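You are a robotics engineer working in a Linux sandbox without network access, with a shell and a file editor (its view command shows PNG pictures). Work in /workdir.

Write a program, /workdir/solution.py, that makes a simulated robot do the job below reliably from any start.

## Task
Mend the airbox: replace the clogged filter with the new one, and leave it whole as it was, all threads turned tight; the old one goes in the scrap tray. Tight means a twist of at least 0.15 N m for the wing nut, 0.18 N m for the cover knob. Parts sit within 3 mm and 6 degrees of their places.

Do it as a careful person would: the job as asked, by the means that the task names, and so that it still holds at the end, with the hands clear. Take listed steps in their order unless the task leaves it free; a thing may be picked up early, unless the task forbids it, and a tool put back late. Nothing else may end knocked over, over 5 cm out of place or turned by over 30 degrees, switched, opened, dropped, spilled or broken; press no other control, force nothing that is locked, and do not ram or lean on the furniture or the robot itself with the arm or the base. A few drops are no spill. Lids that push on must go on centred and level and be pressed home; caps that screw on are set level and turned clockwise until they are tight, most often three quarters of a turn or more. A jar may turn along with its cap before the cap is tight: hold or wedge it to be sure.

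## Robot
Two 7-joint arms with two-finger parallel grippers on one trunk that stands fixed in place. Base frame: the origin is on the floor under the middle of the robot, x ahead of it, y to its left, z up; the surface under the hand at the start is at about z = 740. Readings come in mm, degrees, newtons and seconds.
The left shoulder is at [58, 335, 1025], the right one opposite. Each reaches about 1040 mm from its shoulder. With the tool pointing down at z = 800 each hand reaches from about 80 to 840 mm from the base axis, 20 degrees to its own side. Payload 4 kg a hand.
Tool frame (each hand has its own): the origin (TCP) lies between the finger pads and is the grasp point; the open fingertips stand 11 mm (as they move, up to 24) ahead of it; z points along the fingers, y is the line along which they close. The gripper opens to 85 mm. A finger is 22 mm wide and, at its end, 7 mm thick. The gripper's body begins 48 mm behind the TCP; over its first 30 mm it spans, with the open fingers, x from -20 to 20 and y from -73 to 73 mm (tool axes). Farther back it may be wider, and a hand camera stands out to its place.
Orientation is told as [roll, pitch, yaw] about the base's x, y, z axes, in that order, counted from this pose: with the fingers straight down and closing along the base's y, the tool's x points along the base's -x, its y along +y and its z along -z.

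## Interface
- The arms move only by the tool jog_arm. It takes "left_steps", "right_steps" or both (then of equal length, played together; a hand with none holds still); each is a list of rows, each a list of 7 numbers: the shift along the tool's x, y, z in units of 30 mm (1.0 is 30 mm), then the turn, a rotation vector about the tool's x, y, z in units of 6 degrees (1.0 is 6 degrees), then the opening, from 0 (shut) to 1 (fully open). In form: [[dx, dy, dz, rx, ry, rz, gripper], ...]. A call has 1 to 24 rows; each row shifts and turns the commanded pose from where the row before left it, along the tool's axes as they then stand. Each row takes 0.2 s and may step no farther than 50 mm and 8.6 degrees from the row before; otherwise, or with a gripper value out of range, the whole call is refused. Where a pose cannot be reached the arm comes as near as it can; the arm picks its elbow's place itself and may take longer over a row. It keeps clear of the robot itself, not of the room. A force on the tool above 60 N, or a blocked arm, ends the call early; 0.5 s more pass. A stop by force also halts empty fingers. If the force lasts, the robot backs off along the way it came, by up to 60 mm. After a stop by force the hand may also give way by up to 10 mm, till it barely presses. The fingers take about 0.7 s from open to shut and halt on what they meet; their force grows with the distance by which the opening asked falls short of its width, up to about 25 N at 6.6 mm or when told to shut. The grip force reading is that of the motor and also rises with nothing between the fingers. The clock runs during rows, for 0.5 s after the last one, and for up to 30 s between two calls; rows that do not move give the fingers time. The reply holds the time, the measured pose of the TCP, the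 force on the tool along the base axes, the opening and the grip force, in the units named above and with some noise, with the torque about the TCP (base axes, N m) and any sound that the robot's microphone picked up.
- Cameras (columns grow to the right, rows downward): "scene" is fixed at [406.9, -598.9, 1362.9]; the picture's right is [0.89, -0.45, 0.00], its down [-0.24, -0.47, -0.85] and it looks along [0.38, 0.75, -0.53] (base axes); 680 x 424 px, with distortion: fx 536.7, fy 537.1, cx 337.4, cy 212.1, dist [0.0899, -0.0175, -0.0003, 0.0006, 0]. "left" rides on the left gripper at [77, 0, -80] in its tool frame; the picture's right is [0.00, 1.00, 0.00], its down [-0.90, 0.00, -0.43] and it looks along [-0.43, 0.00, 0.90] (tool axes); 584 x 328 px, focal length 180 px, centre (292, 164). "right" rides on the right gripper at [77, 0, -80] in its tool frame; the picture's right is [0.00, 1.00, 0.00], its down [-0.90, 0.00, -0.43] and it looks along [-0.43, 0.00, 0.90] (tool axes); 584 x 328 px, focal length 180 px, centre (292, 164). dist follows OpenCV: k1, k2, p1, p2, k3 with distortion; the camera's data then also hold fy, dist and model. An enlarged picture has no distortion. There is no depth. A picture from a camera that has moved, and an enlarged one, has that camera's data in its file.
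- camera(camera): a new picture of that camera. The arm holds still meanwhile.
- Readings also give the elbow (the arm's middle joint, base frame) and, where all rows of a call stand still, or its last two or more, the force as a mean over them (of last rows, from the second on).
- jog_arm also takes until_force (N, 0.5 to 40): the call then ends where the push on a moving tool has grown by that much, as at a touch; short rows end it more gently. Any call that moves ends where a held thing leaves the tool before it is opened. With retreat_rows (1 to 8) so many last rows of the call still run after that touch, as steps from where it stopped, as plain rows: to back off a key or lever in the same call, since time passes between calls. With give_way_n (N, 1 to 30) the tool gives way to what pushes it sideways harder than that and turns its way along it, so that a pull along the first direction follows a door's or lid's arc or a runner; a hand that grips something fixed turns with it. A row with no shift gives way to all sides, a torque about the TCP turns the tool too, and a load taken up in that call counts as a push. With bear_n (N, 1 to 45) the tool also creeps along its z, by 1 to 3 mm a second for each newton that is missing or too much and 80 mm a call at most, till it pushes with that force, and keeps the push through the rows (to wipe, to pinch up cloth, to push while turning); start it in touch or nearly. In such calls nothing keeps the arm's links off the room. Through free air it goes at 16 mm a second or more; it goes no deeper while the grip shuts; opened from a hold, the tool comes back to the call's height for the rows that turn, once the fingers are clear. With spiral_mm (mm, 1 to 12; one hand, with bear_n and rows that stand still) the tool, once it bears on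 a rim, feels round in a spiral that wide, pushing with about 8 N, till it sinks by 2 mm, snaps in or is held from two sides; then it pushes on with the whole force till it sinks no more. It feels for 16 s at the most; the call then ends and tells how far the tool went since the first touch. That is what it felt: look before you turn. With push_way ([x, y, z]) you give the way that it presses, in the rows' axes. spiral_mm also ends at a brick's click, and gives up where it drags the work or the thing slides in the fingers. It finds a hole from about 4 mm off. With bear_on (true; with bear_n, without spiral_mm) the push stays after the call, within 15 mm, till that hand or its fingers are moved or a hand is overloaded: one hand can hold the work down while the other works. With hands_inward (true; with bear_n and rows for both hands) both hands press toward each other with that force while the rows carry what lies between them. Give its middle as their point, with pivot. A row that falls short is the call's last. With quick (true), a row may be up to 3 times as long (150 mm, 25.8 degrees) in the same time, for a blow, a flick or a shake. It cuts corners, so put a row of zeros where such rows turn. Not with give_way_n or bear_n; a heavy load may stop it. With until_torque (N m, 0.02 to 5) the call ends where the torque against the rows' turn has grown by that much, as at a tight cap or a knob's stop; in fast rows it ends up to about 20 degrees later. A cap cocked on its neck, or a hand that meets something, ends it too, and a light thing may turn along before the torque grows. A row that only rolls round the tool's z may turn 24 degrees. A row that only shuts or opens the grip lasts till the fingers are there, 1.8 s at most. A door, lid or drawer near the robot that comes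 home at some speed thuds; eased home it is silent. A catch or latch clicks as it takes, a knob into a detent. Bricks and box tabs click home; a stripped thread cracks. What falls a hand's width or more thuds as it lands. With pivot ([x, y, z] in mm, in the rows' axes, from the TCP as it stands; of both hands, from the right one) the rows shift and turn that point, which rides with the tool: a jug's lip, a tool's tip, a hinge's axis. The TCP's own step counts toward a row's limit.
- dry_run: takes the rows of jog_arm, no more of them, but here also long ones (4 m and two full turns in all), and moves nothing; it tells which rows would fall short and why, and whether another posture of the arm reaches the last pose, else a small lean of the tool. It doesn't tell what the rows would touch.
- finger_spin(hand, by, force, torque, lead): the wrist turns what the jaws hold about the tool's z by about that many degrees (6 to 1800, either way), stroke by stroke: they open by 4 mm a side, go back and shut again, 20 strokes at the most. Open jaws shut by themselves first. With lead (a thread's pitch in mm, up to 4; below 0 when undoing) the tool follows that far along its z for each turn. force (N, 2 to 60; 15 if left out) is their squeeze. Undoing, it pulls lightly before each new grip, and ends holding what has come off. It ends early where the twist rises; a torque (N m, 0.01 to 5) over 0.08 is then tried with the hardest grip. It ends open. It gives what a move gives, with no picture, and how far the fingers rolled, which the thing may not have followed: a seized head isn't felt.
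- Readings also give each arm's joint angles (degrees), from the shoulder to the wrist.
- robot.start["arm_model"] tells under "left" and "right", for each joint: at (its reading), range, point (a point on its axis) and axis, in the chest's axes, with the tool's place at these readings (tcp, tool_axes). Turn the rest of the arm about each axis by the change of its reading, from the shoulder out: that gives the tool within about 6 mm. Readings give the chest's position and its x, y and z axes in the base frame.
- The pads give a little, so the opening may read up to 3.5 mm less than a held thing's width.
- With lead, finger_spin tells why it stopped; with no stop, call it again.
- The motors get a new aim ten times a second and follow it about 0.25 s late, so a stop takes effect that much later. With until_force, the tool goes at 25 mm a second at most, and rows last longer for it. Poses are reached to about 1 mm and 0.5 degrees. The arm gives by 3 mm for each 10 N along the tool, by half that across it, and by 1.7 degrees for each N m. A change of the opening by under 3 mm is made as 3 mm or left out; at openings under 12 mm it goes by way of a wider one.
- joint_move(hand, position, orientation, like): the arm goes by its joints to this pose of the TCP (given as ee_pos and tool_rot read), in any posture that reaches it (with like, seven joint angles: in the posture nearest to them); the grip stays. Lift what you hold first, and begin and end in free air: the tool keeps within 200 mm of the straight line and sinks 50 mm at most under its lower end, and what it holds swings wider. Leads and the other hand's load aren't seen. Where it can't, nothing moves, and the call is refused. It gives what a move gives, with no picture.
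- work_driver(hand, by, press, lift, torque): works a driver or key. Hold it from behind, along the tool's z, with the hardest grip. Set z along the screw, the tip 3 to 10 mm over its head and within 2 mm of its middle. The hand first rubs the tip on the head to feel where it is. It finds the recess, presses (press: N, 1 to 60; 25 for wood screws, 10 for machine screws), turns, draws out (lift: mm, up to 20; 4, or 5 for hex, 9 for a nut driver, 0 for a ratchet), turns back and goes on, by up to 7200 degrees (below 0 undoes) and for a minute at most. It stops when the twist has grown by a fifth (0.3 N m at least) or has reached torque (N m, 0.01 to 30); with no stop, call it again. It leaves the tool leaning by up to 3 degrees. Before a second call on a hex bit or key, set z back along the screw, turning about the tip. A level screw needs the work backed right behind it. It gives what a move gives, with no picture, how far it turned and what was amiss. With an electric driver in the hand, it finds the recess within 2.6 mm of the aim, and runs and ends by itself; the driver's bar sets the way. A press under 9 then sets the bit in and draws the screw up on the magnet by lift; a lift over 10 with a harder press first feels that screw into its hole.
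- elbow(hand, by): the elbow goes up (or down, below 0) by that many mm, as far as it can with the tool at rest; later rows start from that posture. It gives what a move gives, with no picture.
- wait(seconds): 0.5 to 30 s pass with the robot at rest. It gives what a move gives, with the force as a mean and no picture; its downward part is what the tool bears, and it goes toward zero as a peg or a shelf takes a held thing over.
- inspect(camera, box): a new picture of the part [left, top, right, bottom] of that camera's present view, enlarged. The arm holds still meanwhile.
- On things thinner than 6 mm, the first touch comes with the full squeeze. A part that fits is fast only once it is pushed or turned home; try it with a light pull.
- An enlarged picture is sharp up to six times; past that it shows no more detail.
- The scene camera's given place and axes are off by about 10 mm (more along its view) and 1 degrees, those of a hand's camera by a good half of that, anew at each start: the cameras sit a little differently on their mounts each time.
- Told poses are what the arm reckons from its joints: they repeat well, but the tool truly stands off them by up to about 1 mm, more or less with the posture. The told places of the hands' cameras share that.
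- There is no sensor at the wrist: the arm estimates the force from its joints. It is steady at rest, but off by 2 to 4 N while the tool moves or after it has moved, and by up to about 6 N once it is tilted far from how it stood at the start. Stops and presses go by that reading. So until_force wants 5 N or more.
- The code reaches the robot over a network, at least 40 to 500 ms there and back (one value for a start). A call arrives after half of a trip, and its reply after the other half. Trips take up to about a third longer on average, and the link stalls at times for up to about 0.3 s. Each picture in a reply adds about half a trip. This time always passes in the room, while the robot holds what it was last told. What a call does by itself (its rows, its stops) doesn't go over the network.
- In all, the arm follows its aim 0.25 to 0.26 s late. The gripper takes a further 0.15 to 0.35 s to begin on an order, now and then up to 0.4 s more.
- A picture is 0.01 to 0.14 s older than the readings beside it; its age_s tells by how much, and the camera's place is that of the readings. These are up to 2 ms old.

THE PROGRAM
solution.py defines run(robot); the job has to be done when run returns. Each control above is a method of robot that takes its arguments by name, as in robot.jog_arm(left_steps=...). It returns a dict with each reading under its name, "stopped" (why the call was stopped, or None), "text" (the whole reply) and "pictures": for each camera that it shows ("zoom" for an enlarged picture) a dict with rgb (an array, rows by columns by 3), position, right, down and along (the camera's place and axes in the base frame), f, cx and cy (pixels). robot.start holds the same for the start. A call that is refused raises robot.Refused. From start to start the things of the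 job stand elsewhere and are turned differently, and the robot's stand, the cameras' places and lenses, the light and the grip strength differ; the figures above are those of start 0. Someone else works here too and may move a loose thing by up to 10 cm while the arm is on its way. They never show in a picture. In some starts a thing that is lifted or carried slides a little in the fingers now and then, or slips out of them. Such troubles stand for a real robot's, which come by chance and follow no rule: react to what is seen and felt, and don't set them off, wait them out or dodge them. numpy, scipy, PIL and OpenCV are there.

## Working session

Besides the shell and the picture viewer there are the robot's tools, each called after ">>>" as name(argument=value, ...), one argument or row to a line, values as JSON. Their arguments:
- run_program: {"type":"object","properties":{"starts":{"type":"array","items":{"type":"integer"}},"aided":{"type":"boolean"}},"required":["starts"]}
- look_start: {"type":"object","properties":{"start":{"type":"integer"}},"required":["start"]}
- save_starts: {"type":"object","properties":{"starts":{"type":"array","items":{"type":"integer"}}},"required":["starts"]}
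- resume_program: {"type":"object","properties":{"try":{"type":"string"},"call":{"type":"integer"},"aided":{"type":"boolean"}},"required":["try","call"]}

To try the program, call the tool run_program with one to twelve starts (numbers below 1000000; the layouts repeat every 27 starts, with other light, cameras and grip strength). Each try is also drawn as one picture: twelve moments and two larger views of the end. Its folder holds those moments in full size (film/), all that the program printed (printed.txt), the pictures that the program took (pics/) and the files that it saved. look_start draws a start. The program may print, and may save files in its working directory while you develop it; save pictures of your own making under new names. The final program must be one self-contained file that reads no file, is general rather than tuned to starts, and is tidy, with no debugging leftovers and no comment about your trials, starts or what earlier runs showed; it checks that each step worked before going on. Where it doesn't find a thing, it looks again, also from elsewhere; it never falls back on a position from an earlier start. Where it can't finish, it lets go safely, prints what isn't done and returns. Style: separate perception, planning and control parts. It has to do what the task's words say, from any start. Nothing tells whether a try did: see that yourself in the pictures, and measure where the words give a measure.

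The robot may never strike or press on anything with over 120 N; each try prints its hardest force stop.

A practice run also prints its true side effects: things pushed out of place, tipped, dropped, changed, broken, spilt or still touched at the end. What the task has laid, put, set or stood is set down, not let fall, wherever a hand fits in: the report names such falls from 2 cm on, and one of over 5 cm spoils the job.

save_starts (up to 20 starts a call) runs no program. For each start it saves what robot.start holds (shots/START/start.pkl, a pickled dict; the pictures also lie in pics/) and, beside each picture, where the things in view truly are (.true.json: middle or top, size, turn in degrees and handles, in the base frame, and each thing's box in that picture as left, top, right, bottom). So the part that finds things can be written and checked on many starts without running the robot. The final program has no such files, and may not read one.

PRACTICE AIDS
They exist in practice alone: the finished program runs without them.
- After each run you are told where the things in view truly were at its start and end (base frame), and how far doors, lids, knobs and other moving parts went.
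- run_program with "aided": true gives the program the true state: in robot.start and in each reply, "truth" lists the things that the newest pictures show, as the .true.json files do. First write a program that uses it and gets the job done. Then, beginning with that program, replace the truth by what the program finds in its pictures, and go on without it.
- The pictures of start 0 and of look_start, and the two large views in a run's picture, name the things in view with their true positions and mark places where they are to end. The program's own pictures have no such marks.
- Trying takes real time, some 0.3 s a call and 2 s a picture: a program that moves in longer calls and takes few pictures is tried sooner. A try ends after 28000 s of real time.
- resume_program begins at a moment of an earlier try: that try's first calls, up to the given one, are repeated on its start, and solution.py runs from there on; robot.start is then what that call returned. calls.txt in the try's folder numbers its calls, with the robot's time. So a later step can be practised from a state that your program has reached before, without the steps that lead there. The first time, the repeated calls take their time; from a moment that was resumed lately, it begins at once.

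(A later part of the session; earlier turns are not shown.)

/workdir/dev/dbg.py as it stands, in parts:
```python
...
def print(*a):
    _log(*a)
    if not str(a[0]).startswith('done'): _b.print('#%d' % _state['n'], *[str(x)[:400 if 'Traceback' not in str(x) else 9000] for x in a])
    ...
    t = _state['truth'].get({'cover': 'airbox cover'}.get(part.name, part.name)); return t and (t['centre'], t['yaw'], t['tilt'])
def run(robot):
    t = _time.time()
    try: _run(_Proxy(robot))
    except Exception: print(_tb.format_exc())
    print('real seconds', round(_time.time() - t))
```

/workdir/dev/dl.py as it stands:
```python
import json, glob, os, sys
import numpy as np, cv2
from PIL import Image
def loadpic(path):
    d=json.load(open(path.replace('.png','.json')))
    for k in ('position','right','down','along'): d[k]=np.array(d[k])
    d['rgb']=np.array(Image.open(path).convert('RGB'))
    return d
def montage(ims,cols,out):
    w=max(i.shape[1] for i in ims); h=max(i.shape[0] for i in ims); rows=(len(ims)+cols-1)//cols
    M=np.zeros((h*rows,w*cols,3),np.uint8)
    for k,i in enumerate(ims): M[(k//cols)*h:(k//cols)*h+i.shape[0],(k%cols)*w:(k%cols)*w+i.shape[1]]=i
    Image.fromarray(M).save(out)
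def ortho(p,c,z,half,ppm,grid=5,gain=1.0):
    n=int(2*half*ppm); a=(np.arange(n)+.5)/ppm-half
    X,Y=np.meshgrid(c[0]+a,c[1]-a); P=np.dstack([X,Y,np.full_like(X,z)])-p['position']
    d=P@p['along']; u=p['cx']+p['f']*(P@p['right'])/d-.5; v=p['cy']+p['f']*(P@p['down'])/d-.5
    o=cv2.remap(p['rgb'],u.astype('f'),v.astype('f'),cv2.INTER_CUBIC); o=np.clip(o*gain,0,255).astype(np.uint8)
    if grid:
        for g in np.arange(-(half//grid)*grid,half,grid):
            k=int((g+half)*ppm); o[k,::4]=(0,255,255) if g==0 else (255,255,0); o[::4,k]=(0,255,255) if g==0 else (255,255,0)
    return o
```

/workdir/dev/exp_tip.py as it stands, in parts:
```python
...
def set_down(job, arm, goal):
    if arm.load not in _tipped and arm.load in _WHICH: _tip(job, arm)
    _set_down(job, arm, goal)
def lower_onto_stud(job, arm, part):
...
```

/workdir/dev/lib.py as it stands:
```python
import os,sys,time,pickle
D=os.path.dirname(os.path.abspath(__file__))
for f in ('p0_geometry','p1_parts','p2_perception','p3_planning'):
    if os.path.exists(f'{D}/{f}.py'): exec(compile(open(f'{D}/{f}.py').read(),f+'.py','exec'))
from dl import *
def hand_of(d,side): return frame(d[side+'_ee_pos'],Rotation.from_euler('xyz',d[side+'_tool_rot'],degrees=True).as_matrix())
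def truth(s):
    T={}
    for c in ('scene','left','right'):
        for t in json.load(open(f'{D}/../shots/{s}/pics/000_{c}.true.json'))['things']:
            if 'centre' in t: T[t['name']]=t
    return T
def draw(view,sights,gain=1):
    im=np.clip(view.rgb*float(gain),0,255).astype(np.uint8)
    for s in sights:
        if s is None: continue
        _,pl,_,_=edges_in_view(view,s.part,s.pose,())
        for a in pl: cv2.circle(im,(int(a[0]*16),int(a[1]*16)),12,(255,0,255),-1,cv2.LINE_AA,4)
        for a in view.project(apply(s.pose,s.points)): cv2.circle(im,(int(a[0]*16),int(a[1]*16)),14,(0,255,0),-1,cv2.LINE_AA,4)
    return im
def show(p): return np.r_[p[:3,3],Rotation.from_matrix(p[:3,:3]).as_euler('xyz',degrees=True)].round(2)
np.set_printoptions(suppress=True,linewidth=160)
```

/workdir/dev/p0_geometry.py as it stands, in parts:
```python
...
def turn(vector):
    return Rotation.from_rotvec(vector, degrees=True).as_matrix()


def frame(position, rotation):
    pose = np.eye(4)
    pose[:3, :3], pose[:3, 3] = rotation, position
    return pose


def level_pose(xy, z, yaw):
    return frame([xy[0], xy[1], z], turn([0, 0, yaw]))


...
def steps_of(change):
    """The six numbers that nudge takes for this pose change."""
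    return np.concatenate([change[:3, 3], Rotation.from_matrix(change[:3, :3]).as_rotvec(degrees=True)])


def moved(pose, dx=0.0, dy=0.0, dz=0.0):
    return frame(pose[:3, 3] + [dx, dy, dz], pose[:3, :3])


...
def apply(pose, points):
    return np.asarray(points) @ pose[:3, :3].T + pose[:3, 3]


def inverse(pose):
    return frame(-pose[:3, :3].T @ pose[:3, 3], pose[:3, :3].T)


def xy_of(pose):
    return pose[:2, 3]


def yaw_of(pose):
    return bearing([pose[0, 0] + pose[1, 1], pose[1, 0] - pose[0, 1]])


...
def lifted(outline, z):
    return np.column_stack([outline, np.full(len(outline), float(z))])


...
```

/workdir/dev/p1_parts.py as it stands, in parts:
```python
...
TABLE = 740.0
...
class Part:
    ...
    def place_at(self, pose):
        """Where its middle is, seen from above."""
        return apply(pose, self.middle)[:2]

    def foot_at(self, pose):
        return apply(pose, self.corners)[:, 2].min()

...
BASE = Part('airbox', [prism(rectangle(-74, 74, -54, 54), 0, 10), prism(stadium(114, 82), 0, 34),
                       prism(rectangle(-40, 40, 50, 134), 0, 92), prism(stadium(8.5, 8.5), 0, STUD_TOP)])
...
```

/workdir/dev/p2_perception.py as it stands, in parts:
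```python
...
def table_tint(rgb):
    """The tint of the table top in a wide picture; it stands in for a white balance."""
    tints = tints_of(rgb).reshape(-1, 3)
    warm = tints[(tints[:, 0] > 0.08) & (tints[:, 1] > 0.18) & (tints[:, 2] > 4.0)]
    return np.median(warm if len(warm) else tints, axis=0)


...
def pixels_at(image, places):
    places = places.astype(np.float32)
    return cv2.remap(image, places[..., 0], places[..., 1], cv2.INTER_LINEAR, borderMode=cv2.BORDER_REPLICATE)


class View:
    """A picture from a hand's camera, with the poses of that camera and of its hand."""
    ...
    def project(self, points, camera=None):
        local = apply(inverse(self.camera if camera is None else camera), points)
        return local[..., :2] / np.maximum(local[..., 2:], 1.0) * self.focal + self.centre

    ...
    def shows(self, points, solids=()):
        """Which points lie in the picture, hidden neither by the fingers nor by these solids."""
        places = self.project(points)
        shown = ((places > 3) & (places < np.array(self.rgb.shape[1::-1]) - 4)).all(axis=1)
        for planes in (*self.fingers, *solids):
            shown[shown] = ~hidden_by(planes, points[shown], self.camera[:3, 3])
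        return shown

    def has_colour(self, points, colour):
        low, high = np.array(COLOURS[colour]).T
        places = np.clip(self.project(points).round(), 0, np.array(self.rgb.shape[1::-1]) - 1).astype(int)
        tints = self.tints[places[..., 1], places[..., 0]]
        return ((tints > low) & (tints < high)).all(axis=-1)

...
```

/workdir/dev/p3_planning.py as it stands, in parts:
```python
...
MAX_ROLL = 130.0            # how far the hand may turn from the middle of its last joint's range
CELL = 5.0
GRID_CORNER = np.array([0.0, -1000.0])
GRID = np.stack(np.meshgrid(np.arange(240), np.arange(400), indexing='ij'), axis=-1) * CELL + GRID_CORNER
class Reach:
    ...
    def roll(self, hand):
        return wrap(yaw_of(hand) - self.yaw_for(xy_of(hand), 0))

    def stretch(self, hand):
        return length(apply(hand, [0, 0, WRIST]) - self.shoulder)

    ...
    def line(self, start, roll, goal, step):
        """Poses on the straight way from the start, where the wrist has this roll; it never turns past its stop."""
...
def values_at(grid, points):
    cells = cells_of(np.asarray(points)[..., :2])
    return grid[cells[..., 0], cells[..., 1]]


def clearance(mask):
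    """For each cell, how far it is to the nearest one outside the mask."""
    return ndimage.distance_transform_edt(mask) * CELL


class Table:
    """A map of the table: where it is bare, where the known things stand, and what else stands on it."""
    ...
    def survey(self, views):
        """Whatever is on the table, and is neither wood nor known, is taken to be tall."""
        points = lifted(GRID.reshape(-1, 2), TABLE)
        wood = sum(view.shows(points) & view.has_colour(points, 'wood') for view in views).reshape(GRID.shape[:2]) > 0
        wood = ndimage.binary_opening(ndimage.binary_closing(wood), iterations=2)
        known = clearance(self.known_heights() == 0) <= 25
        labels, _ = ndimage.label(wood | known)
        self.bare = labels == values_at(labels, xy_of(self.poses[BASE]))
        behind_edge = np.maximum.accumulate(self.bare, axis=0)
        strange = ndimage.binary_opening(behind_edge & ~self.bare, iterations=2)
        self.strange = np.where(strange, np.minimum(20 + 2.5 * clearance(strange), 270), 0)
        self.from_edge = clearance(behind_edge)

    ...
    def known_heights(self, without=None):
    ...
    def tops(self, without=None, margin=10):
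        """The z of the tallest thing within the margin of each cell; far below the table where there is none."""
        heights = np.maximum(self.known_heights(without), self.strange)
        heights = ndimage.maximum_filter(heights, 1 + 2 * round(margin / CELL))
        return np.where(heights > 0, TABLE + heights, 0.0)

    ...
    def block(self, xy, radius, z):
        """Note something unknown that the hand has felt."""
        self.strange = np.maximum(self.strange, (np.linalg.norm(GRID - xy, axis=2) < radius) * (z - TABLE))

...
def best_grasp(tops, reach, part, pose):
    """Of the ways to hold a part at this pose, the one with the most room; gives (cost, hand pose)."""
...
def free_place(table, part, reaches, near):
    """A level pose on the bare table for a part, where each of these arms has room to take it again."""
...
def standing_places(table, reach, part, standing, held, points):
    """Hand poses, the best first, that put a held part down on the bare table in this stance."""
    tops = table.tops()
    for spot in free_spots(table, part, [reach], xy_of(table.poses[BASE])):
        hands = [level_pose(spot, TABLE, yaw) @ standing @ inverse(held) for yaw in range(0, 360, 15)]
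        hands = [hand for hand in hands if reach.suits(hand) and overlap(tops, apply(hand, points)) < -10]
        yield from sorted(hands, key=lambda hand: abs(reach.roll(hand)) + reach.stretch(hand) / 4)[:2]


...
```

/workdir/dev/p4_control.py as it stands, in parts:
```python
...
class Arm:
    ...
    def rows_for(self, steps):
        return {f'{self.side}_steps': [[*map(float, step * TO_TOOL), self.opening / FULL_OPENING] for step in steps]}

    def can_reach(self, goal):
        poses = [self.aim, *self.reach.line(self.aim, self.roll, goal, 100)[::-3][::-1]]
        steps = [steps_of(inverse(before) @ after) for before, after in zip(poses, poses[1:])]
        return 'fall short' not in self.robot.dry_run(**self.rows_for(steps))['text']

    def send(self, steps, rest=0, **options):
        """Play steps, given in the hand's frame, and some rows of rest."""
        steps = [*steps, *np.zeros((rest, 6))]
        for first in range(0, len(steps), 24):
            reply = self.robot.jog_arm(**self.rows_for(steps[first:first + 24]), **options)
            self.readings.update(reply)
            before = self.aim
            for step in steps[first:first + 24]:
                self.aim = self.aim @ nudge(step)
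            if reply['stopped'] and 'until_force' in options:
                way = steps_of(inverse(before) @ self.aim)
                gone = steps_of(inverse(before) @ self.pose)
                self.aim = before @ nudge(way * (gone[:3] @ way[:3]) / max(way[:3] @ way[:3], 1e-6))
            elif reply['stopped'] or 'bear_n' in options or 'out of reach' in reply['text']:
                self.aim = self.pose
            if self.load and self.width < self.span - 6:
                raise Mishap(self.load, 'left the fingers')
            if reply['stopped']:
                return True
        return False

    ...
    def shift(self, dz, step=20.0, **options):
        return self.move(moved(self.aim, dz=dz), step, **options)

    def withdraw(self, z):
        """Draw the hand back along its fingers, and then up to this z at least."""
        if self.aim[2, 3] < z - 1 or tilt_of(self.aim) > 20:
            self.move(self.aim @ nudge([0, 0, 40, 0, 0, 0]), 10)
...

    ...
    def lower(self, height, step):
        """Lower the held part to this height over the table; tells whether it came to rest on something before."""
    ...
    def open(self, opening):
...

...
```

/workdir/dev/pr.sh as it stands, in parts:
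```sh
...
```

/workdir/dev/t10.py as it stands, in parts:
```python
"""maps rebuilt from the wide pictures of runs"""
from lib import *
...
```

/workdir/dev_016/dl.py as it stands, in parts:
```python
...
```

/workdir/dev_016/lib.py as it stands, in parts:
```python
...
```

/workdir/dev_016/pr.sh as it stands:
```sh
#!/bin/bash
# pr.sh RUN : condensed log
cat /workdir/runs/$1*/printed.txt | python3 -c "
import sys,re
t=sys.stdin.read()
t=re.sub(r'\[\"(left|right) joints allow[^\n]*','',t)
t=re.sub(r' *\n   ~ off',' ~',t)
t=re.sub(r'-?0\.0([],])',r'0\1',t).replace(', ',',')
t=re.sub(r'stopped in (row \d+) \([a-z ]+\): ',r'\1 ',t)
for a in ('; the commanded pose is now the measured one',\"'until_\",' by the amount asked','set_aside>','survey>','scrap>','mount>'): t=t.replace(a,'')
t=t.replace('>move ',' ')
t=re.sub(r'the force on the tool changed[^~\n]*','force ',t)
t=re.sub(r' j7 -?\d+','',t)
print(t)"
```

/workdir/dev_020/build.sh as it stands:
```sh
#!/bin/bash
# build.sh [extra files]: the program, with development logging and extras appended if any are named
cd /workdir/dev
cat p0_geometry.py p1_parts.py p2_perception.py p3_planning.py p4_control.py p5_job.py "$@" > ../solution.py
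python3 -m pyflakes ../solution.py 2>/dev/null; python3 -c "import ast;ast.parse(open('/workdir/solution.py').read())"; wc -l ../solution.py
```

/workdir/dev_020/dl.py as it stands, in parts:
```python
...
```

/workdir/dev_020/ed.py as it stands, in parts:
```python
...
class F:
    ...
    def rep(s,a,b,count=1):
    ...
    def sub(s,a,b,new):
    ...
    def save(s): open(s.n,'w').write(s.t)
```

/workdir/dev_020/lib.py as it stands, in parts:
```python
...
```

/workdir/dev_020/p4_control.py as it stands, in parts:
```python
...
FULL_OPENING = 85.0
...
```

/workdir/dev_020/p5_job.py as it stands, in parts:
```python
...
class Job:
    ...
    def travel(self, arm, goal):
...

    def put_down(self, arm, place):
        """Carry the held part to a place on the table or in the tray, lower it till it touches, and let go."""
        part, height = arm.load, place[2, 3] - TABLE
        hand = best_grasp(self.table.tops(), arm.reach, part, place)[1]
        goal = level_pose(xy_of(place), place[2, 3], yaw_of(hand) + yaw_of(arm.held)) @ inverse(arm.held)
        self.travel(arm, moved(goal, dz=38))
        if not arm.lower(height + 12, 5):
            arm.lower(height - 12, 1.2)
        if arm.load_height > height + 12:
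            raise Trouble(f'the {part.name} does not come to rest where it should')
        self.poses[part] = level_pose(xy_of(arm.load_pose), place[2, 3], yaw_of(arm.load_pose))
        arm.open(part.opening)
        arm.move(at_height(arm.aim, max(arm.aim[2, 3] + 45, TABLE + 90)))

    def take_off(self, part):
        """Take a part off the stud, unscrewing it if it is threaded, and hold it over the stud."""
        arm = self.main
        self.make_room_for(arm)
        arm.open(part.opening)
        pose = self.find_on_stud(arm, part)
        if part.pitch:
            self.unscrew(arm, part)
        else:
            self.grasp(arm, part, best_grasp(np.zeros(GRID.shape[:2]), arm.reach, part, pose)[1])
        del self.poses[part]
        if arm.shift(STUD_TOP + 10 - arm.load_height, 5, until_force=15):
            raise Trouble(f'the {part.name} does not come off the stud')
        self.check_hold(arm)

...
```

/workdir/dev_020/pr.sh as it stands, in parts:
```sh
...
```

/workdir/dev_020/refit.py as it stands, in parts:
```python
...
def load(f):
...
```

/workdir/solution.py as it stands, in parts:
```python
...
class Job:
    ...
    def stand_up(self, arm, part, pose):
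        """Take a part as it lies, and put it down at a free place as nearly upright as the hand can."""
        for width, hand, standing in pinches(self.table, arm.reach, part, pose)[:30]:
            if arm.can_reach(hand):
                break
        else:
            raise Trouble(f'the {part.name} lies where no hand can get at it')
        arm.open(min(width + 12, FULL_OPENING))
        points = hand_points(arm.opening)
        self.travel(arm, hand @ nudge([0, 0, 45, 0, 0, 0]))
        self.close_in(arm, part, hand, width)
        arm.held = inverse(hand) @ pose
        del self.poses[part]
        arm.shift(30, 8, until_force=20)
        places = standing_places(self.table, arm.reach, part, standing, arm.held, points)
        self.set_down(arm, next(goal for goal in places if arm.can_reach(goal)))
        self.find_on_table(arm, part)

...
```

View /tmp/a.png

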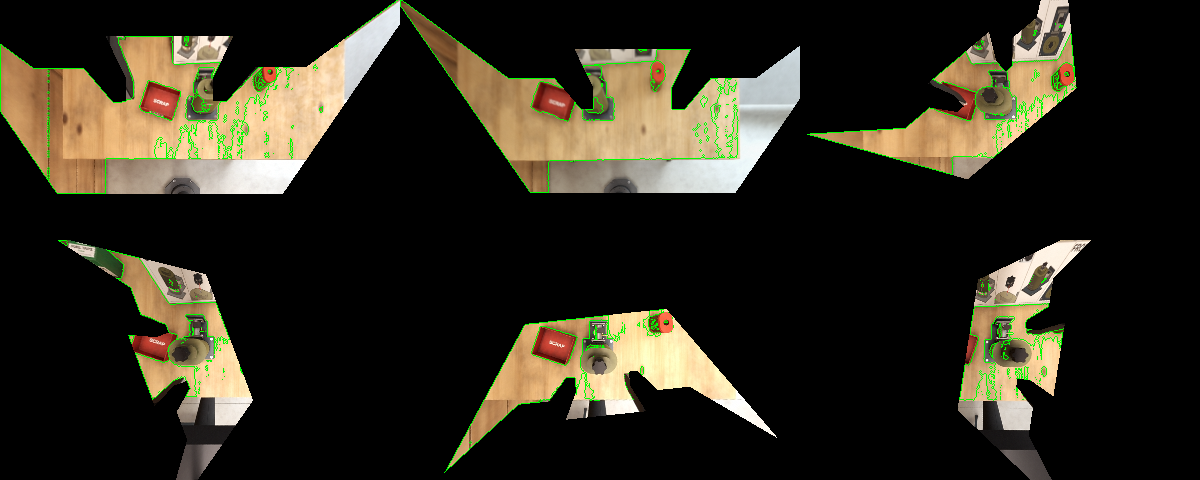

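```bash
cd /workdir/dev && ls ../shots | tr '\n' ' '; cat > t11.py <<'EOF'
from lib import *
from PIL import Image
ims=[]
for s in range(17):
    st=pickle.load(open(f'/workdir/shots/{s}/start.pkl','rb')); P=lifted(GRID.reshape(-1,2),TABLE); acc=np.zeros((240,400,3)); n=np.zeros((240,400,1))
    for side in ('left','right'):
        p=st['pictures'][side]; v=View(p,np.eye(4),table_tint(p['rgb']),85); sh=v.shows(P).reshape(240,400,1)
        w=sh/(50+np.linalg.norm(GRID-v.camera[:2,3],axis=2))[...,None]**4
        acc+=pixels_at(v.rgb,v.project(P).reshape(240,400,2))*w; n+=w
    im=(acc/np.maximum(n,1e-30)).astype(np.uint8)[::-1,::-1].copy(); im=cv2.resize(im[30:220],None,fx=.75,fy=.75); cv2.putText(im,str(s),(3,14),0,.5,(255,255,0)); ims.append(im)
while len(ims)%4: ims.append(ims[0]*0)
Image.fromarray(np.vstack([np.hstack(ims[i:i+4]) for i in range(0,len(ims),4)])).save('/tmp/a.png')
EOF
python3 t11.py
```

```text
0 1 10 11 114 12 13 14 15 16 2 27 28 29 3 30 31 32 33 34 35 36 37 38 39 4 40 41 42 43 5 6 60 7 8 87 9 
```

View /tmp/a.png

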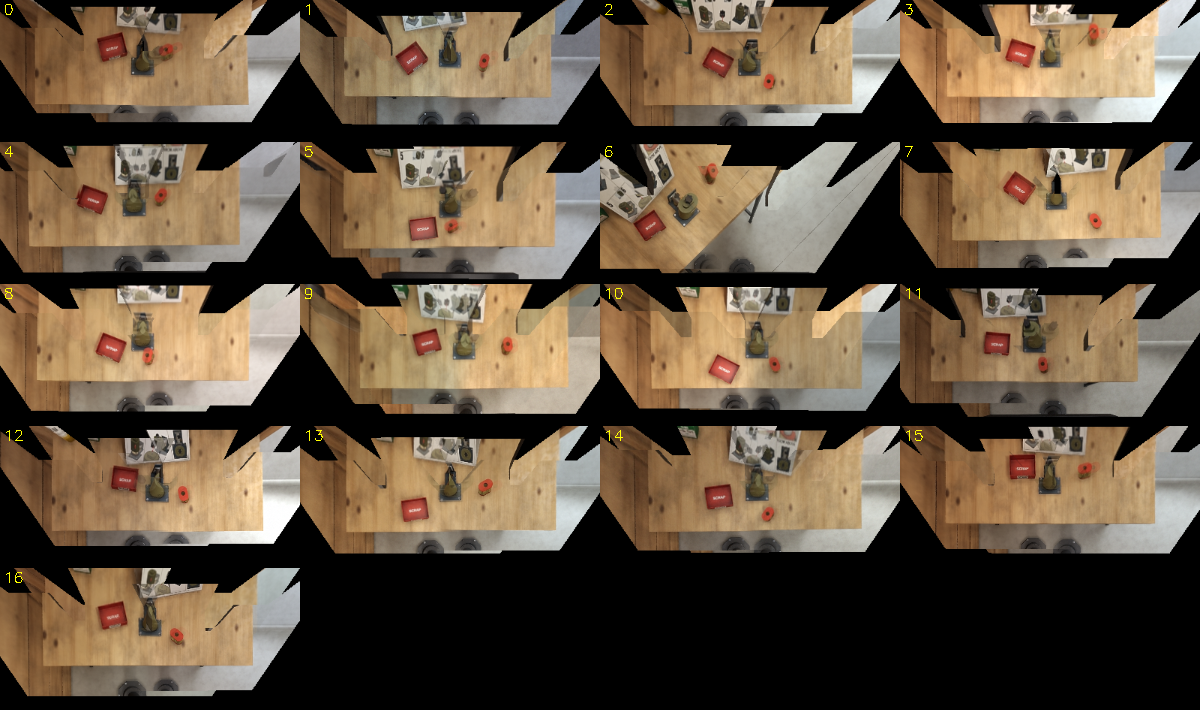

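```bash
cd /workdir/dev && cat > /tmp/e.py <<'EOF'
from ed import F
f=F('p3_planning.py')
f.sub('''        """Whatever is on the table, and is''','''        self.strange = np.where''','''        """The table's front edge runs along the airbox. What is behind it, and neither wood nor known, may be tall."""
        points = lifted(GRID.reshape(-1, 2), TABLE)
        wood = sum(view.shows(points) & view.has_colour(points, 'wood') for view in views).reshape(GRID.shape[:2]) > 0
        wood = ndimage.binary_opening(ndimage.binary_closing(wood), iterations=2)
        labels, _ = ndimage.label(wood | (clearance(self.known_heights() == 0) <= 25))
        joined = labels == values_at(labels, xy_of(self.poses[BASE]))
        along, back, _ = apply(inverse(self.poses[BASE]), points).T.reshape(3, *GRID.shape[:2])
        edge = np.median([back[joined & (np.abs(along - x) < 10)].min(initial=0) for x in range(-300, 301, 50)])
        behind_edge = back > edge
        self.bare = joined & behind_edge & (np.abs(along) < WORK_WIDTH / 2)
        strange = ndimage.binary_opening(behind_edge & ~self.bare, iterations=2)
''')
f.rep("CELL = 5.0\n","WORK_WIDTH = 1280.0         # of the part of the table that is used, with the airbox in its middle\nCELL = 5.0\n")
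f.rep("key=lambda hand: abs(reach.roll(hand)) + reach.stretch(hand) / 4)[:2]","key=lambda hand: abs(reach.roll(hand)) + reach.stretch(hand))[:2]")
f.save()
f=F('p4_control.py')
f.sub("    def can_reach","    def send",'''    def can_reach(self, goal):
        """Whether the hand gets to this pose from above, with some lean to spare."""
        lean = Rotation.from_matrix(goal[:3, :3] @ turn([0, 0, -yaw_of(goal)])).as_rotvec(degrees=True)
        above = frame(goal[:3, 3] + [0, 0, 40], turn(0.08 * lean) @ goal[:3, :3])
        poses = [self.aim, *self.reach.line(self.aim, self.roll, above, 100)[::-3][::-1], goal]
        steps = [steps_of(inverse(before) @ after) for before, after in zip(poses, poses[1:])]
        return 'fall short' not in self.robot.dry_run(**self.rows_for(steps))['text']

''')
f.save()
f=F('p5_job.py')
f.sub("    def put_down","    def take_off",'''    def put_down(self, arm, place):
        """Put the held part upright at a place on the table or in the tray, or near by if that place is taken."""
        while arm.load:
            hand = best_grasp(self.table.tops(), arm.reach, arm.load, place)[1]
            pose = level_pose(xy_of(place), place[2, 3], yaw_of(hand) + yaw_of(arm.held))
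            if not self.set_down(arm, pose @ inverse(arm.held)):
                place = free_place(self.table, arm.load, [arm.reach], xy_of(place))

    def set_down(self, arm, goal):
        """Take the hand to this pose and let go, if its load is felt to rest there; tells whether it did."""
        part, level = arm.load, arm.load.foot_at(goal @ arm.held)
        self.travel(arm, moved(goal, dz=38))
        height = arm.load_height + level - part.foot_at(arm.load_pose)
        if not (arm.lower(height + 12, 5) or arm.lower(height - 12, 1.2)) or arm.load_height > height + 10:
            print(f'the {part.name} does not come to rest where it should; choosing another place')
            self.table.block(part.place_at(arm.load_pose), part.radius, max(part.foot_at(arm.load_pose), TABLE + 10))
            arm.shift(30)
            return False
        self.poses[part] = level_pose(xy_of(arm.load_pose), level, yaw_of(arm.load_pose))
        arm.open(min(arm.span + 12, FULL_OPENING))
        arm.withdraw(max(arm.aim[2, 3] + 45, TABLE + 90))
        return True

''')
f.rep('''        places = standing_places(self.table, arm.reach, part, standing, arm.held, points)
        self.set_down(arm, next(goal for goal in places if arm.can_reach(goal)))
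''','''        while arm.load:
            goals = standing_places(self.table, arm.reach, part, standing, arm.held, points)
            self.set_down(arm, next(filter(arm.can_reach, goals)))
''')
f.save()
f=F('exp_tip.py'); f.rep("    _set_down(job, arm, goal)","    return _set_down(job, arm, goal)").save()
f=F('dbg.py')
f.rep("def run(robot):","""_survey = Table.survey
def _map(self, views):
    _survey(self, views); im = np.dstack([self.bare * 120, np.minimum(self.known_heights() * 2, 255), self.strange * .9]).astype(np.uint8); cv2.imwrite('map.png', im[::-1, ::-1])
Table.survey = _map
def run(robot):""")
f.save()
EOF
PYTHONPATH=. python3 /tmp/e.py; ./build.sh dbg.py exp_tip.py
```

```text
1871 ../solution.py
```

>>> run_program(
  starts=[3,6],
  aided=true,
)

```text
start 3: the program ran to its end; ended at 344 s after 228 calls; force stops 0; side effects: none; picture: runs/022_start3/film.png
truly, at the start (base frame, mm): new filter middle [779.0, -283.0, 765.0], turned -173.0 degrees; airbox cover middle [650.0, 0.0, 819.0], turned -90.0 degrees; cover knob middle [650.0, 0.0, 878.0], turned -90.0 degrees; scrap tray top [676.0, 203.0, 744.0], turned -108.0 degrees; scrap tray middle [676.0, 203.0, 755.0], turned -108.0 degrees
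truly, at the end (base frame, mm): new filter middle [779.0, -283.0, 765.0], turned -173.0 degrees; airbox cover middle [648.0, 0.0, 823.0], turned -71.0 degrees; cover knob middle [543.0, 120.0, 750.0], turned -169.0 degrees; scrap tray top [676.0, 203.0, 744.0], turned -108.0 degrees; scrap tray middle [676.0, 203.0, 755.0], turned -108.0 degrees; leaflet middle [975.0, -65.0, 873.0], turned -87.0 degrees
#83 the cover knob was let fall for the experiment (tip); looking for it again
#111 the cover was missed by the fingers; looking for it again
#127 the cover was missed by the fingers; looking for it again
#145 the cover was missed by the fingers; looking for it again
#161 the cover was missed by the fingers; looking for it again
#177 the cover was missed by the fingers; looking for it again
#193 the cover was missed by the fingers; looking for it again
#209 the cover was missed by the fingers; looking for it again
#225 stopping: the cover was missed by the fingers
#228 not done: take off the cover; take off the wing nut; take off the sealing plate; put the clogged filter in the tray; fit the new filter; fit the sealing plate; fit the wing nut; fit the cover; fit the cover knob
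#228 real seconds 297

start 6: the program ran to its end; ended at 620 s after 319 calls; force stops 0; side effects: none; picture: runs/022_start6/film.png
truly, at the start (base frame, mm): new filter middle [802.0, 268.0, 765.0], turned 24.0 degrees; airbox cover middle [566.0, 424.0, 819.0], turned -45.0 degrees; cover knob middle [566.0, 424.0, 878.0], turned -45.0 degrees; scrap tray top [478.0, 659.0, 744.0], turned -55.0 degrees; scrap tray middle [478.0, 659.0, 755.0], turned -55.0 degrees
truly, at the end (base frame, mm): new filter middle [802.0, 268.0, 765.0], turned 24.0 degrees; sealing plate middle [566.0, 424.0, 825.0], turned -45.0 degrees; airbox cover middle [632.0, 218.0, 789.0], turned 75.0 degrees; wing nut middle [456.0, 520.0, 748.0], turned 130.0 degrees; cover knob middle [478.0, 335.0, 750.0], turned 45.0 degrees; clogged filter middle [566.0, 424.0, 795.0], turned -45.0 degrees; scrap tray top [478.0, 659.0, 744.0], turned -55.0 degrees; scrap tray middle [478.0, 659.0, 755.0], turned -55.0 degrees; leaflet middle [719.0, 716.0, 873.0], turned -42.0 degrees
#83 the cover knob was let fall for the experiment (tip); looking for it again
#103   stand up left tilt 90 err [-0.3, -0.0, -0.9] true tilt 90
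#142 the cover was let fall for the experiment (tip); looking for it again
#200   stand up left tilt 90 err [0.2, -0.1, -0.5] true tilt 90
#301 the wing nut was let fall for the experiment (tip); looking for it again
#317   stand up left tilt 90 err [-0.0, -0.2, 1.7] true tilt 90
#317 stopping: the wing nut lies where no hand can get at it
#319 not done: take off the wing nut; take off the sealing plate; put the clogged filter in the tray; fit the new filter; fit the sealing plate; fit the wing nut; fit the cover; fit the cover knob
#319 real seconds 569
```

```bash
cd /workdir/dev && ./pr.sh 022_start3 | awk '/^#10[3-9] /,/^#113 /' | cut -c1-230; ./pr.sh 022_start3 | grep "LOC\|CAL" | head -22 | cut -c1-330; echo; ./pr.sh 022_start6 | awk '/^#143 /,/^#320 /' | grep "LOC\|CAL\|stand_up" | cut -c1-250 | head -50
```

```text
#104 t214 l take_off>grasp>travel n9 d[0.4,0.3,0] r-60 g56  -> [648.7,0.1,912.6] [0.1,-0.1,134.9] F[1.1,1.5,-0.1] Mz-0.06 w56.0  ['left hand out of reach,approached as far as the arm can: row 3 (row 3: joint 7 at its end (1 is at 
#105 t215 l take_off>grasp n6 d[-0.5,-1.2,-17.1] r-45 g56  -> [648.7,0.1,912.8] [0.1,-0.1,134.4] F[0.5,1.1,-0.6] Mz-0.07 w56.0  ['left hand out of reach,approached as far as the arm can: row 1 (row 1: joint 7 at its end (1 is at t
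#106 t216 l take_off>grasp>close_in n8 d[-0.5,-1.2,-35.3] r-44 g56 {force': 12} -> [648.7,1.7,912.0] [0.1,-0.1,134.4] F[-1.0,0.2,-0.8] Mz-0.05 w56.0  ['left hand out of reach,approached as far as the arm can: row 1 (row 1: joint 7
#107 t216 l take_off>grasp>close_in>settle n2 d[-1.2,0.1,-20.7] r-0 g56  -> [649.0,0,890.8] [0.2,0.3,134.3] F[-0.3,1.2,0.5] Mz-0.09 w56.0 ~ [-0.5,-0.8,-0.5] [0.1,0.4,-0.1] 
#108 t218 l take_off>grasp>close_in>settle n2 d[-0.4,-0.5,-8.0] r-0 g56  -> [649.9,0.8,886.9] [0,0.4,134.3] F[-1.5,2.9,7.0] Mz-0.11 w56.8 ~ [-0.2,-0.1,3.6] [-0.1,0.5,-0.1] 
#109 t219 l take_off>grasp>close_in>settle n2 d[-0.3,0.2,-5.6] r-0 g56  -> [651.6,1.2,881.3] [-0.5,0.6,134.3] F[1.2,1.4,4.2] Mz0.01 w67.5 ~ [1.5,0.7,3.6] [-0.6,0.7,-0.1] 
#110 t221 l take_off>grasp>close_in>settle n2 d[0.2,1.1,-2.3] r-0 g56  -> [649.7,-0.4,886.8] [-0.3,0.8,134.1] F[-1.8,4.3,16.7] Mz0.06 w56.8 ~ [0.5,-0.3,11.4] [-0.4,0.9,-0.3] 
#111 t222 l take_off>grasp>close_in>shut_on n2 d[0,0,0] r-0 g0  -> [653.4,2.1,889.8] [-0.4,0.6,134.0] F[0.6,2.8,9.6] Mz-0.10 w46.1 STOP row 1 the held thing left the tool ~ [0,0,0] [0,0,0] 
the cover was missed by the fingers; looking for it again
#112 t225 l back_off>open n2 d[0,0,0] r-0 g50  -> [650.7,-0.5,892.5] [0.1,0.9,133.7] F[0.9,1.6,-0.9] Mz-0.05 w50.4 ~ [-2.7,-2.6,2.7] [0.5,0.3,-0.3] 
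#113 t227 l back_off>withdraw n5 d[0,0,40] r0 g50  -> [650.9,2.1,917.7] [-0.4,0.5,134.1] F[-0.1,1.2,-0.4] Mz-0.17 w50.4  ['left hand out of reach,approached as far as the arm can: row 5 (row 5: joint 7 at its end (1 is at the shou
   LOC #4 scan>look cover ok shares [0.94,0.94,0.93] col 0.68 pose [651.09,-9.84,771.85,0,0,89.58] TRUE [650,0] 770.0 -90.0 0
   LOC #5 scan>look new filter ok shares [0.85,0.85,0.85] col 0.97 pose [780.96,-295.12,742.79,0,0,6.75] TRUE [779.0,-283.0] 740.0 -173.0 0
   LOC #6 scan>look scrap tray ok shares [0.86,0.86,0.86] col 0.99 pose [684.7,191.33,729.6,0,0,71.34] TRUE [676.0,203.0] 740.0 -108.0 0
   LOC #12 measure_airbox cover ok shares [0.92,0.92,0.91] col 0.83 pose [656.38,-5.68,770.01,0,0,-90.27] TRUE [650,0] 770.0 -90.0 0
   LOC #12 measure_airbox cover knob ok shares [0.69,0.69,0.68] col 0.96 pose [656.32,-5.3,867.49,0,0,-90.07] TRUE [650,0] 868.0 -90.0 0
   LOC #16 measure_airbox cover ok shares [0.85,0.85,0.85] col 0.87 pose [657.21,3.1,770.03,0,0,-90.01] TRUE [650,0] 770.0 -90.0 0
   LOC #16 measure_airbox cover knob ok shares [0.77,0.77,0.75] col 0.94 pose [656.46,3.55,866.86,0,0,-90.19] TRUE [650,0] 868.0 -90.0 0
   LOC #20 measure_airbox cover ok shares [0.87,0.87,0.87] col 0.64 pose [648.58,6.69,769.69,0,0,-90.05] TRUE [650,0] 770.0 -90.0 0
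   LOC #20 measure_airbox cover knob ok shares [0.77,0.77,0.75] col 0.96 pose [648.68,6.41,867.78,0,0,-90.17] TRUE [650,0] 868.0 -90.0 0
   LOC #24 measure_airbox cover ok shares [0.87,0.87,0.87] col 0.73 pose [643.08,-0.67,769.86,0,0,-90.33] TRUE [650,0] 770.0 -90.0 0
   LOC #24 measure_airbox cover knob ok shares [0.8,0.79,0.79] col 0.85 pose [643.06,-0.71,867.61,0,0,-90.21] TRUE [650,0] 868.0 -90.0 0
   CAL [5.93,-0.84,-0.74,0.06,0.45,-0.23] {'cover': ([650.64,-0.66,770,0,0,-89.79],[650.6,-0.7,819.0],0),'cover knob': ([650.45,-0.68,868.0,0,0,-89.83],[650.4,-0.7,878.0],0)} 0.28 TRUE [([650,0,819.0],-90,0),([650,0,878.0],-90,0)]
   LOC #27 take_off>find_on_stud>seen_on_stud>look cover knob ok shares [0.75,0.74,0.74] col 0.96 pose [650.63,-0.74,868.44,0,0,-89.51] TRUE [650,0] 868.0 -90.0 0
   LOC #79 take_off>check_hold cover knob ok shares [0.78,0.76,0.4] col 0.8 pose [650.05,-0.67,887.62,0.14,0.18,-89.53] inhand [0.22,-0.04,-26.82,0,0.21,0] TRUE [650,0] 888.0 -90.0 0
   LOC #94 recover>search>confirm cover knob ok shares [0.75,0.75,0.74] col 0.94 pose [543.47,119.6,740.46,-0.76,-0.65,10.93] TRUE [543.0,120] 740.0 -169.0 0
   LOC #96 recover>search>confirm cover knob ok shares [0.8,0.78,0.73] col 0.8 pose [542.26,119.73,739.62,0.35,0.95,10.25] TRUE [543.0,120] 740.0 -169.0 0
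   LOC #99 recover>search>confirm cover knob ok shares [0.71,0.71,0.7] col 0.87 pose [543.0,118.98,740.86,-1.45,-0.23,10.68] TRUE [543.0,120] 740.0 -169.0 0
   CAL [0.08,0.09,0.21,-0.01,0.01,0] {'cover knob': ([542.67,119.83,740.06,-0.13,0.07,10.76],[542.7,119.9,750.1],0)} 0.65 TRUE [([543.0,120,750],-169.0,0)]
   LOC #103 take_off>find_on_stud>seen_on_stud>look cover ok shares [0.95,0.95,0.93] col 0.75 pose [649.9,-0.49,769.47,0,0,-89.77] TRUE [650,0] 770.0 -90.0 0
   LOC #116 recover>seen_on_stud>look cover ok shares [0.94,0.94,0.48] col 0.87 pose [650.71,0.1,770.05,0,0,-88.61] TRUE [651.0,0] 770.0 -89.0 0
   LOC #119 take_off>find_on_stud>seen_on_stud>look cover ok shares [0.97,0.97,0.97] col 0.89 pose [650.67,0.2,769.95,0,0,-88.65] TRUE [651.0,0] 770.0 -89.0 0
   LOC #132 recover>seen_on_stud>look cover NONE shares [0.52,0.43,0.4] col 0.82 pose [648.74,0.96,784.31,0,0,-82.92] TRUE [650,0] 803.0 -78.0 1

   LOC #153 recover>search>confirm cover ok shares [0.62,0.55,0.53] col 0.77 pose [336.26,570.27,829.83,-167.12,-5.98,87.52] TRUE [319.0,557.0] 740.0 29.0 90
   LOC #155 recover>search>confirm cover NONE shares [0.4,0.39,0.38] col 0.71 pose [322.03,567.32,814.41,-168.83,-8.2,93.0] TRUE [319.0,557.0] 740.0 29.0 90
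   LOC #158 recover>search>confirm cover NONE shares [0.45,0.32,0.3] col 0.62 pose [328.29,560.34,844.09,-165.17,4.76,86.89] TRUE [319.0,557.0] 740.0 29.0 90
   LOC #160 recover>search>confirm cover NONE shares [0.36,0.32,0.29] col 0.71 pose [335.93,561.52,835.79,-158.52,-28.92,93.7] TRUE [319.0,557.0] 740.0 29.0 90
   LOC #162 recover>search>confirm cover ok shares [0.56,0.56,0.5] col 0.86 pose [327.12,573.23,812.29,151.13,-15.61,-91.76] TRUE [319.0,557.0] 740.0 29.0 90
   LOC #164 recover>search>confirm cover NONE shares [0.37,0.35,0.34] col 0.62 pose [329.46,568.62,819.83,153.87,-26.28,-101.51] TRUE [319.0,557.0] 740.0 29.0 90
   LOC #167 recover>search>confirm cover NONE shares [0.41,0.38,0.37] col 0.92 pose [338.68,570.47,803.31,147.47,-8.7,-80.26] TRUE [319.0,557.0] 740.0 29.0 90
   LOC #169 recover>search>confirm cover NONE shares [0.5,0.47,0.47] col 0.77 pose [321.48,578.47,820.58,154.44,-10.05,-86.3] TRUE [319.0,557.0] 740.0 29.0 90
   LOC #176 recover>search>confirm cover NONE shares [0.26,0.25,0.24] col 0.4 pose [308.72,566.96,821.53,-174.9,2.41,129.17] TRUE [296.0,498.0] 740.0 28.0 90
   LOC #178 recover>search>confirm cover NONE shares [0.3,0.28,0.26] col 0.1 pose [288.34,572.55,832.13,-175.21,4.43,120.63] TRUE [286.0,471.0] 740.0 27.0 90
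   LOC #181 recover>search>confirm cover NONE shares [0.2,0.19,0.16] col 0.34 pose [293.08,556.0,823.54,-171.06,3.19,108.03] TRUE [286.0,471.0] 740.0 27.0 90
   LOC #183 recover>search>confirm cover NONE shares [0.21,0.21,0.2] col 0.19 pose [294.98,560.79,842.0,179.99,-3.12,119.92] TRUE [286.0,471.0] 740.0 27.0 90
   LOC #185 recover>search>confirm cover NONE shares [0.34,0.28,0.19] col 0.12 pose [286.66,582.29,844.98,-176.66,5.22,116.73] TRUE [286.0,471.0] 740.0 27.0 90
   LOC #188 recover>search>confirm cover NONE shares [0.15,0.11,0.1] col 0.27 pose [292.32,557.08,818.72,-167.83,-6.89,108.52] TRUE [286.0,471.0] 740.0 27.0 90
   LOC #195 recover>search>confirm cover ok shares [0.95,0.95,0.95] col 0.89 pose [264.17,514.47,779.0,90.14,-0.18,26.81] TRUE [286.0,471.0] 740.0 27.0 90
   LOC #197 recover>search>confirm cover ok shares [0.97,0.96,0.96] col 0.3 pose [264.11,515.08,778.28,89.32,0.1,26.79] TRUE [286.0,471.0] 740.0 27.0 90
   LOC #200 recover>search>confirm cover ok shares [0.91,0.91,0.91] col 0.98 pose [263.75,514.4,778.63,90.1,0.07,26.93] TRUE [286.0,471.0] 740.0 27.0 90
   CAL [-0.22,0.14,0.2,0.01,-0.01,0] {'cover': ([264.02,514.6,778.49,89.94,0.07,26.87],[286.2,470.9,778.5],90)} 0.2 TRUE [([286.0,471.0,779.0],27.0,90)]
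#202 t381 l recover>stand_up>stand_up>open n2 d[0,0,0] r-0 g78  -> [286.7,470.6,875.7] [-0.2,-0.1,101.4] F[-0.7,0.1,-0.3] Mz0.29 w78.5 ~ [0.5,-1.2,-2.6] [-0.2,-0.1,0.5] 
#203 t383 l recover>stand_up>stand_up>travel n7 d[-82.6,-13.1,-4.3] r16 g78  -> [323.4,399.7,843.4] [-0.2,-45.2,117.5] F[-3.4,0.8,3.0] Mz-0.49 w78.5 ~ [1.4,-0.9,-2.4] [0.2,-0.2,0.5] 
#204 t384 l recover>stand_up>stand_up>travel n1 d[-21.8,0,-21.8] r-0 g78  -> [322.9,400.3,812.2] [0,-45.2,117.3] F[-3.1,0.8,2.8] Mz-0.22 w78.5 ~ [0.9,-0.3,-2.8] [0.3,-0.2,0.4] 
#205 t387 l recover>stand_up>stand_up>close_in n10 d[0,0,-45.0] r0 g78 {force': 12} -> [308.5,428.5,780.7] [0,-45.1,117.3] F[-2.9,0.4,4.4] Mz-0.13 w78.5 ~ [0.9,-0.5,-2.4] [0.3,-0.1,0.4] 
#206 t388 l recover>stand_up>stand_up>close_in>settle n2 d[1.4,0.3,0.7] r-0 g78  -> [308.4,428.3,781.9] [0,-45.0,117.3] F[-2.7,0.5,3.9] Mz-0.11 w78.5 ~ [1.0,-0.8,-2.0] [0.3,0,0.4] 
#207 t389 l recover>stand_up>stand_up>close_in>settle n2 d[0.9,0.2,0.1] r-0 g78  -> [308.3,429.2,782.6] [0,-45.0,117.3] F[-2.4,0.1,3.1] Mz-0.07 w78.5 ~ [1.4,-0.3,-2.0] [0.3,0,0.4] 
#208 t390 l recover>stand_up>stand_up>close_in>settle n2 d[0.3,0.4,0.2] r-0 g78  -> [307.3,429.0,782.9] [0,-45.0,117.3] F[-2.9,0.3,2.6] Mz-0.12 w78.5 ~ [0.8,-0.4,-2.1] [0.3,0,0.4] 
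#209 t392 l recover>stand_up>stand_up>close_in>shut_on n2 d[0,0,0] r-0 g0  -> [307.4,428.9,782.9] [0,-45.0,117.3] F[-2.9,0.2,2.8] Mz-0.14 w66.0 ~ [0.9,-0.5,-2.1] [0.3,0,0.4] 
#210 t393 l recover>stand_up>stand_up>shift n4 d[21.2,0,21.2] r-0 g0 {force': 20} -> [307.7,428.8,812.9] [-0.1,-44.9,117.3] F[-3.9,-0.1,2.0] Mz-0.51 w66.0 ~ [1.2,-0.6,-2.1] [0.2,0.1,0.4] h 68.1
#212 t399 l recover>stand_up>stand_up>set_down>set_down>travel>follow n24 d[-312.8,-136.0,120.7] r48 g0  -> [628.1,218.3,872.3] [-0.1,44.8,165.3] F[-0.3,0,-3.0] Mz-0.08 w66.0 ~ [2.5,1.6,-2.3] [-0.3,-0.1,0.2] h 35.7
#213 t401 l recover>stand_up>stand_up>set_down>set_down>lower>shift n6 d[18.3,0,-18.3] r0 g0 {force': 7} -> [628.2,218.6,846.5] [-0.1,44.7,165.3] F[0,2.3,-2.2] Mz-0.33 w66.0 ~ [2.6,1.9,-2.2] [-0.3,-0.2,0.2] h 9.9
#214 t403 l recover>stand_up>stand_up>set_down>set_down>lower>shift n21 d[17.0,0,-17.0] r0 g0 {force': 7} -> [628.4,218.9,844.6] [0,44.8,165.3] F[0.2,1.9,-0.6] Mz-0.22 w66.0 STOP row 7 force ~ [2.8,2.2,0] [-0.2,-0.1,0.2] h 8.0
#215 t404 l recover>stand_up>stand_up>set_down>set_down>lower>shift n17 d[14.1,0,-14.1] r0 g0 {force': 7} -> [628.4,218.8,844.5] [0.1,45.1,165.3] F[0.1,2.1,0.3] Mz-0.29 w66.0 STOP row 6 force ~ [2.8,2.1,0] [-0.1,0.2,0.2] h 7.9
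#216 t406 l recover>stand_up>stand_up>set_down>set_down>open n2 d[0,0,0] r-0 g78  -> [628.4,218.8,844.5] [0.1,45.1,165.3] F[0.4,2.1,-0.5] Mz-0.25 w78.5 ~ [2.8,2.1,0] [-0.1,0.2,0.2] 
#217 t407 l recover>stand_up>stand_up>set_down>set_down>withdraw n4 d[0,0,40] r0 g78  -> [600.8,225.6,872.9] [0.1,45.1,165.4] F[0.4,1.5,-2.1] Mz-0.15 w78.5 ~ [2.5,1.6,0.1] [-0.2,0.2,0.3] 
#218 t408 l recover>stand_up>stand_up>set_down>set_down>withdraw n1 d[-11.8,0,11.8] r0 g78  -> [601.0,225.3,889.8] [0.1,45.1,165.4] F[-0.3,1.0,-2.0] Mz-0.16 w78.5 ~ [2.7,1.3,0.3] [-0.2,0.2,0.3] 
#219 t412 l recover>stand_up>stand_up>find_on_table>travel n14 d[-22.9,18.7,-10.9] r90 g78  -> [634.9,219.5,893.2] [0,0.1,-104.3] F[-1.7,-0.1,-0.2] Mz0.08 w78.5 ~ [1.9,2.0,0.2] [0,0.1,0.5] 
   LOC #220 recover>stand_up>stand_up>find_on_table>look cover ok shares [0.89,0.89,0.88] col 0.69 pose [632.02,217.95,740.12,0,0,75.02] TRUE [632.0,218.0] 740.0 75.0 0
   LOC #223 take_off>find_on_stud>seen_on_stud>look wing nut ok shares [0.84,0.84,0.84] col 1.0 pose [566.6,424.01,830.76,0,0,-45.28] TRUE [566.0,424.0] 830.0 -45.0 0
   LOC #297 take_off>check_hold wing nut ok shares [0.68,0.67,0.67] col 1.0 pose [566.4,424.45,888.98,-0.06,-0.16,76.39] inhand [-0.65,0.17,-26.11,-0.05,0.26,156.18] TRUE [566.0,424.0] 888.0 77.0 0
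   LOC #312 recover>search>confirm wing nut ok shares [0.84,0.84,0.84] col 1.0 pose [449.86,514.12,749.01,89.93,19.21,129.98] TRUE [456.0,520] 734.0 130.0 90
   LOC #314 recover>search>confirm wing nut ok shares [0.8,0.8,0.73] col 1.0 pose [448.58,514.61,748.68,88.93,20.91,129.74] TRUE [456.0,520] 734.0 130.0 90
   LOC #317 recover>search>confirm wing nut ok shares [0.87,0.87,0.87] col 1.0 pose [449.06,513.64,748.89,89.9,18.9,130.08] TRUE [456.0,520] 734.0 130.0 90
   CAL [-0.06,0.86,0.21,-0.01,-0.01,0] {'wing nut': ([449.12,514.0,749.68,89.77,19.89,130.11],[456.0,519.8,749.7],90)} 0.56 TRUE [([456.0,520,748.0],130,90)]
```

```bash
cd /workdir && python3 -c "
import cv2,numpy as np
cv2.imwrite('/tmp/a.png',np.hstack([cv2.imread('runs/022_start%d/map.png'%s) for s in (3,6)]))"
```

```text
(no output)
```

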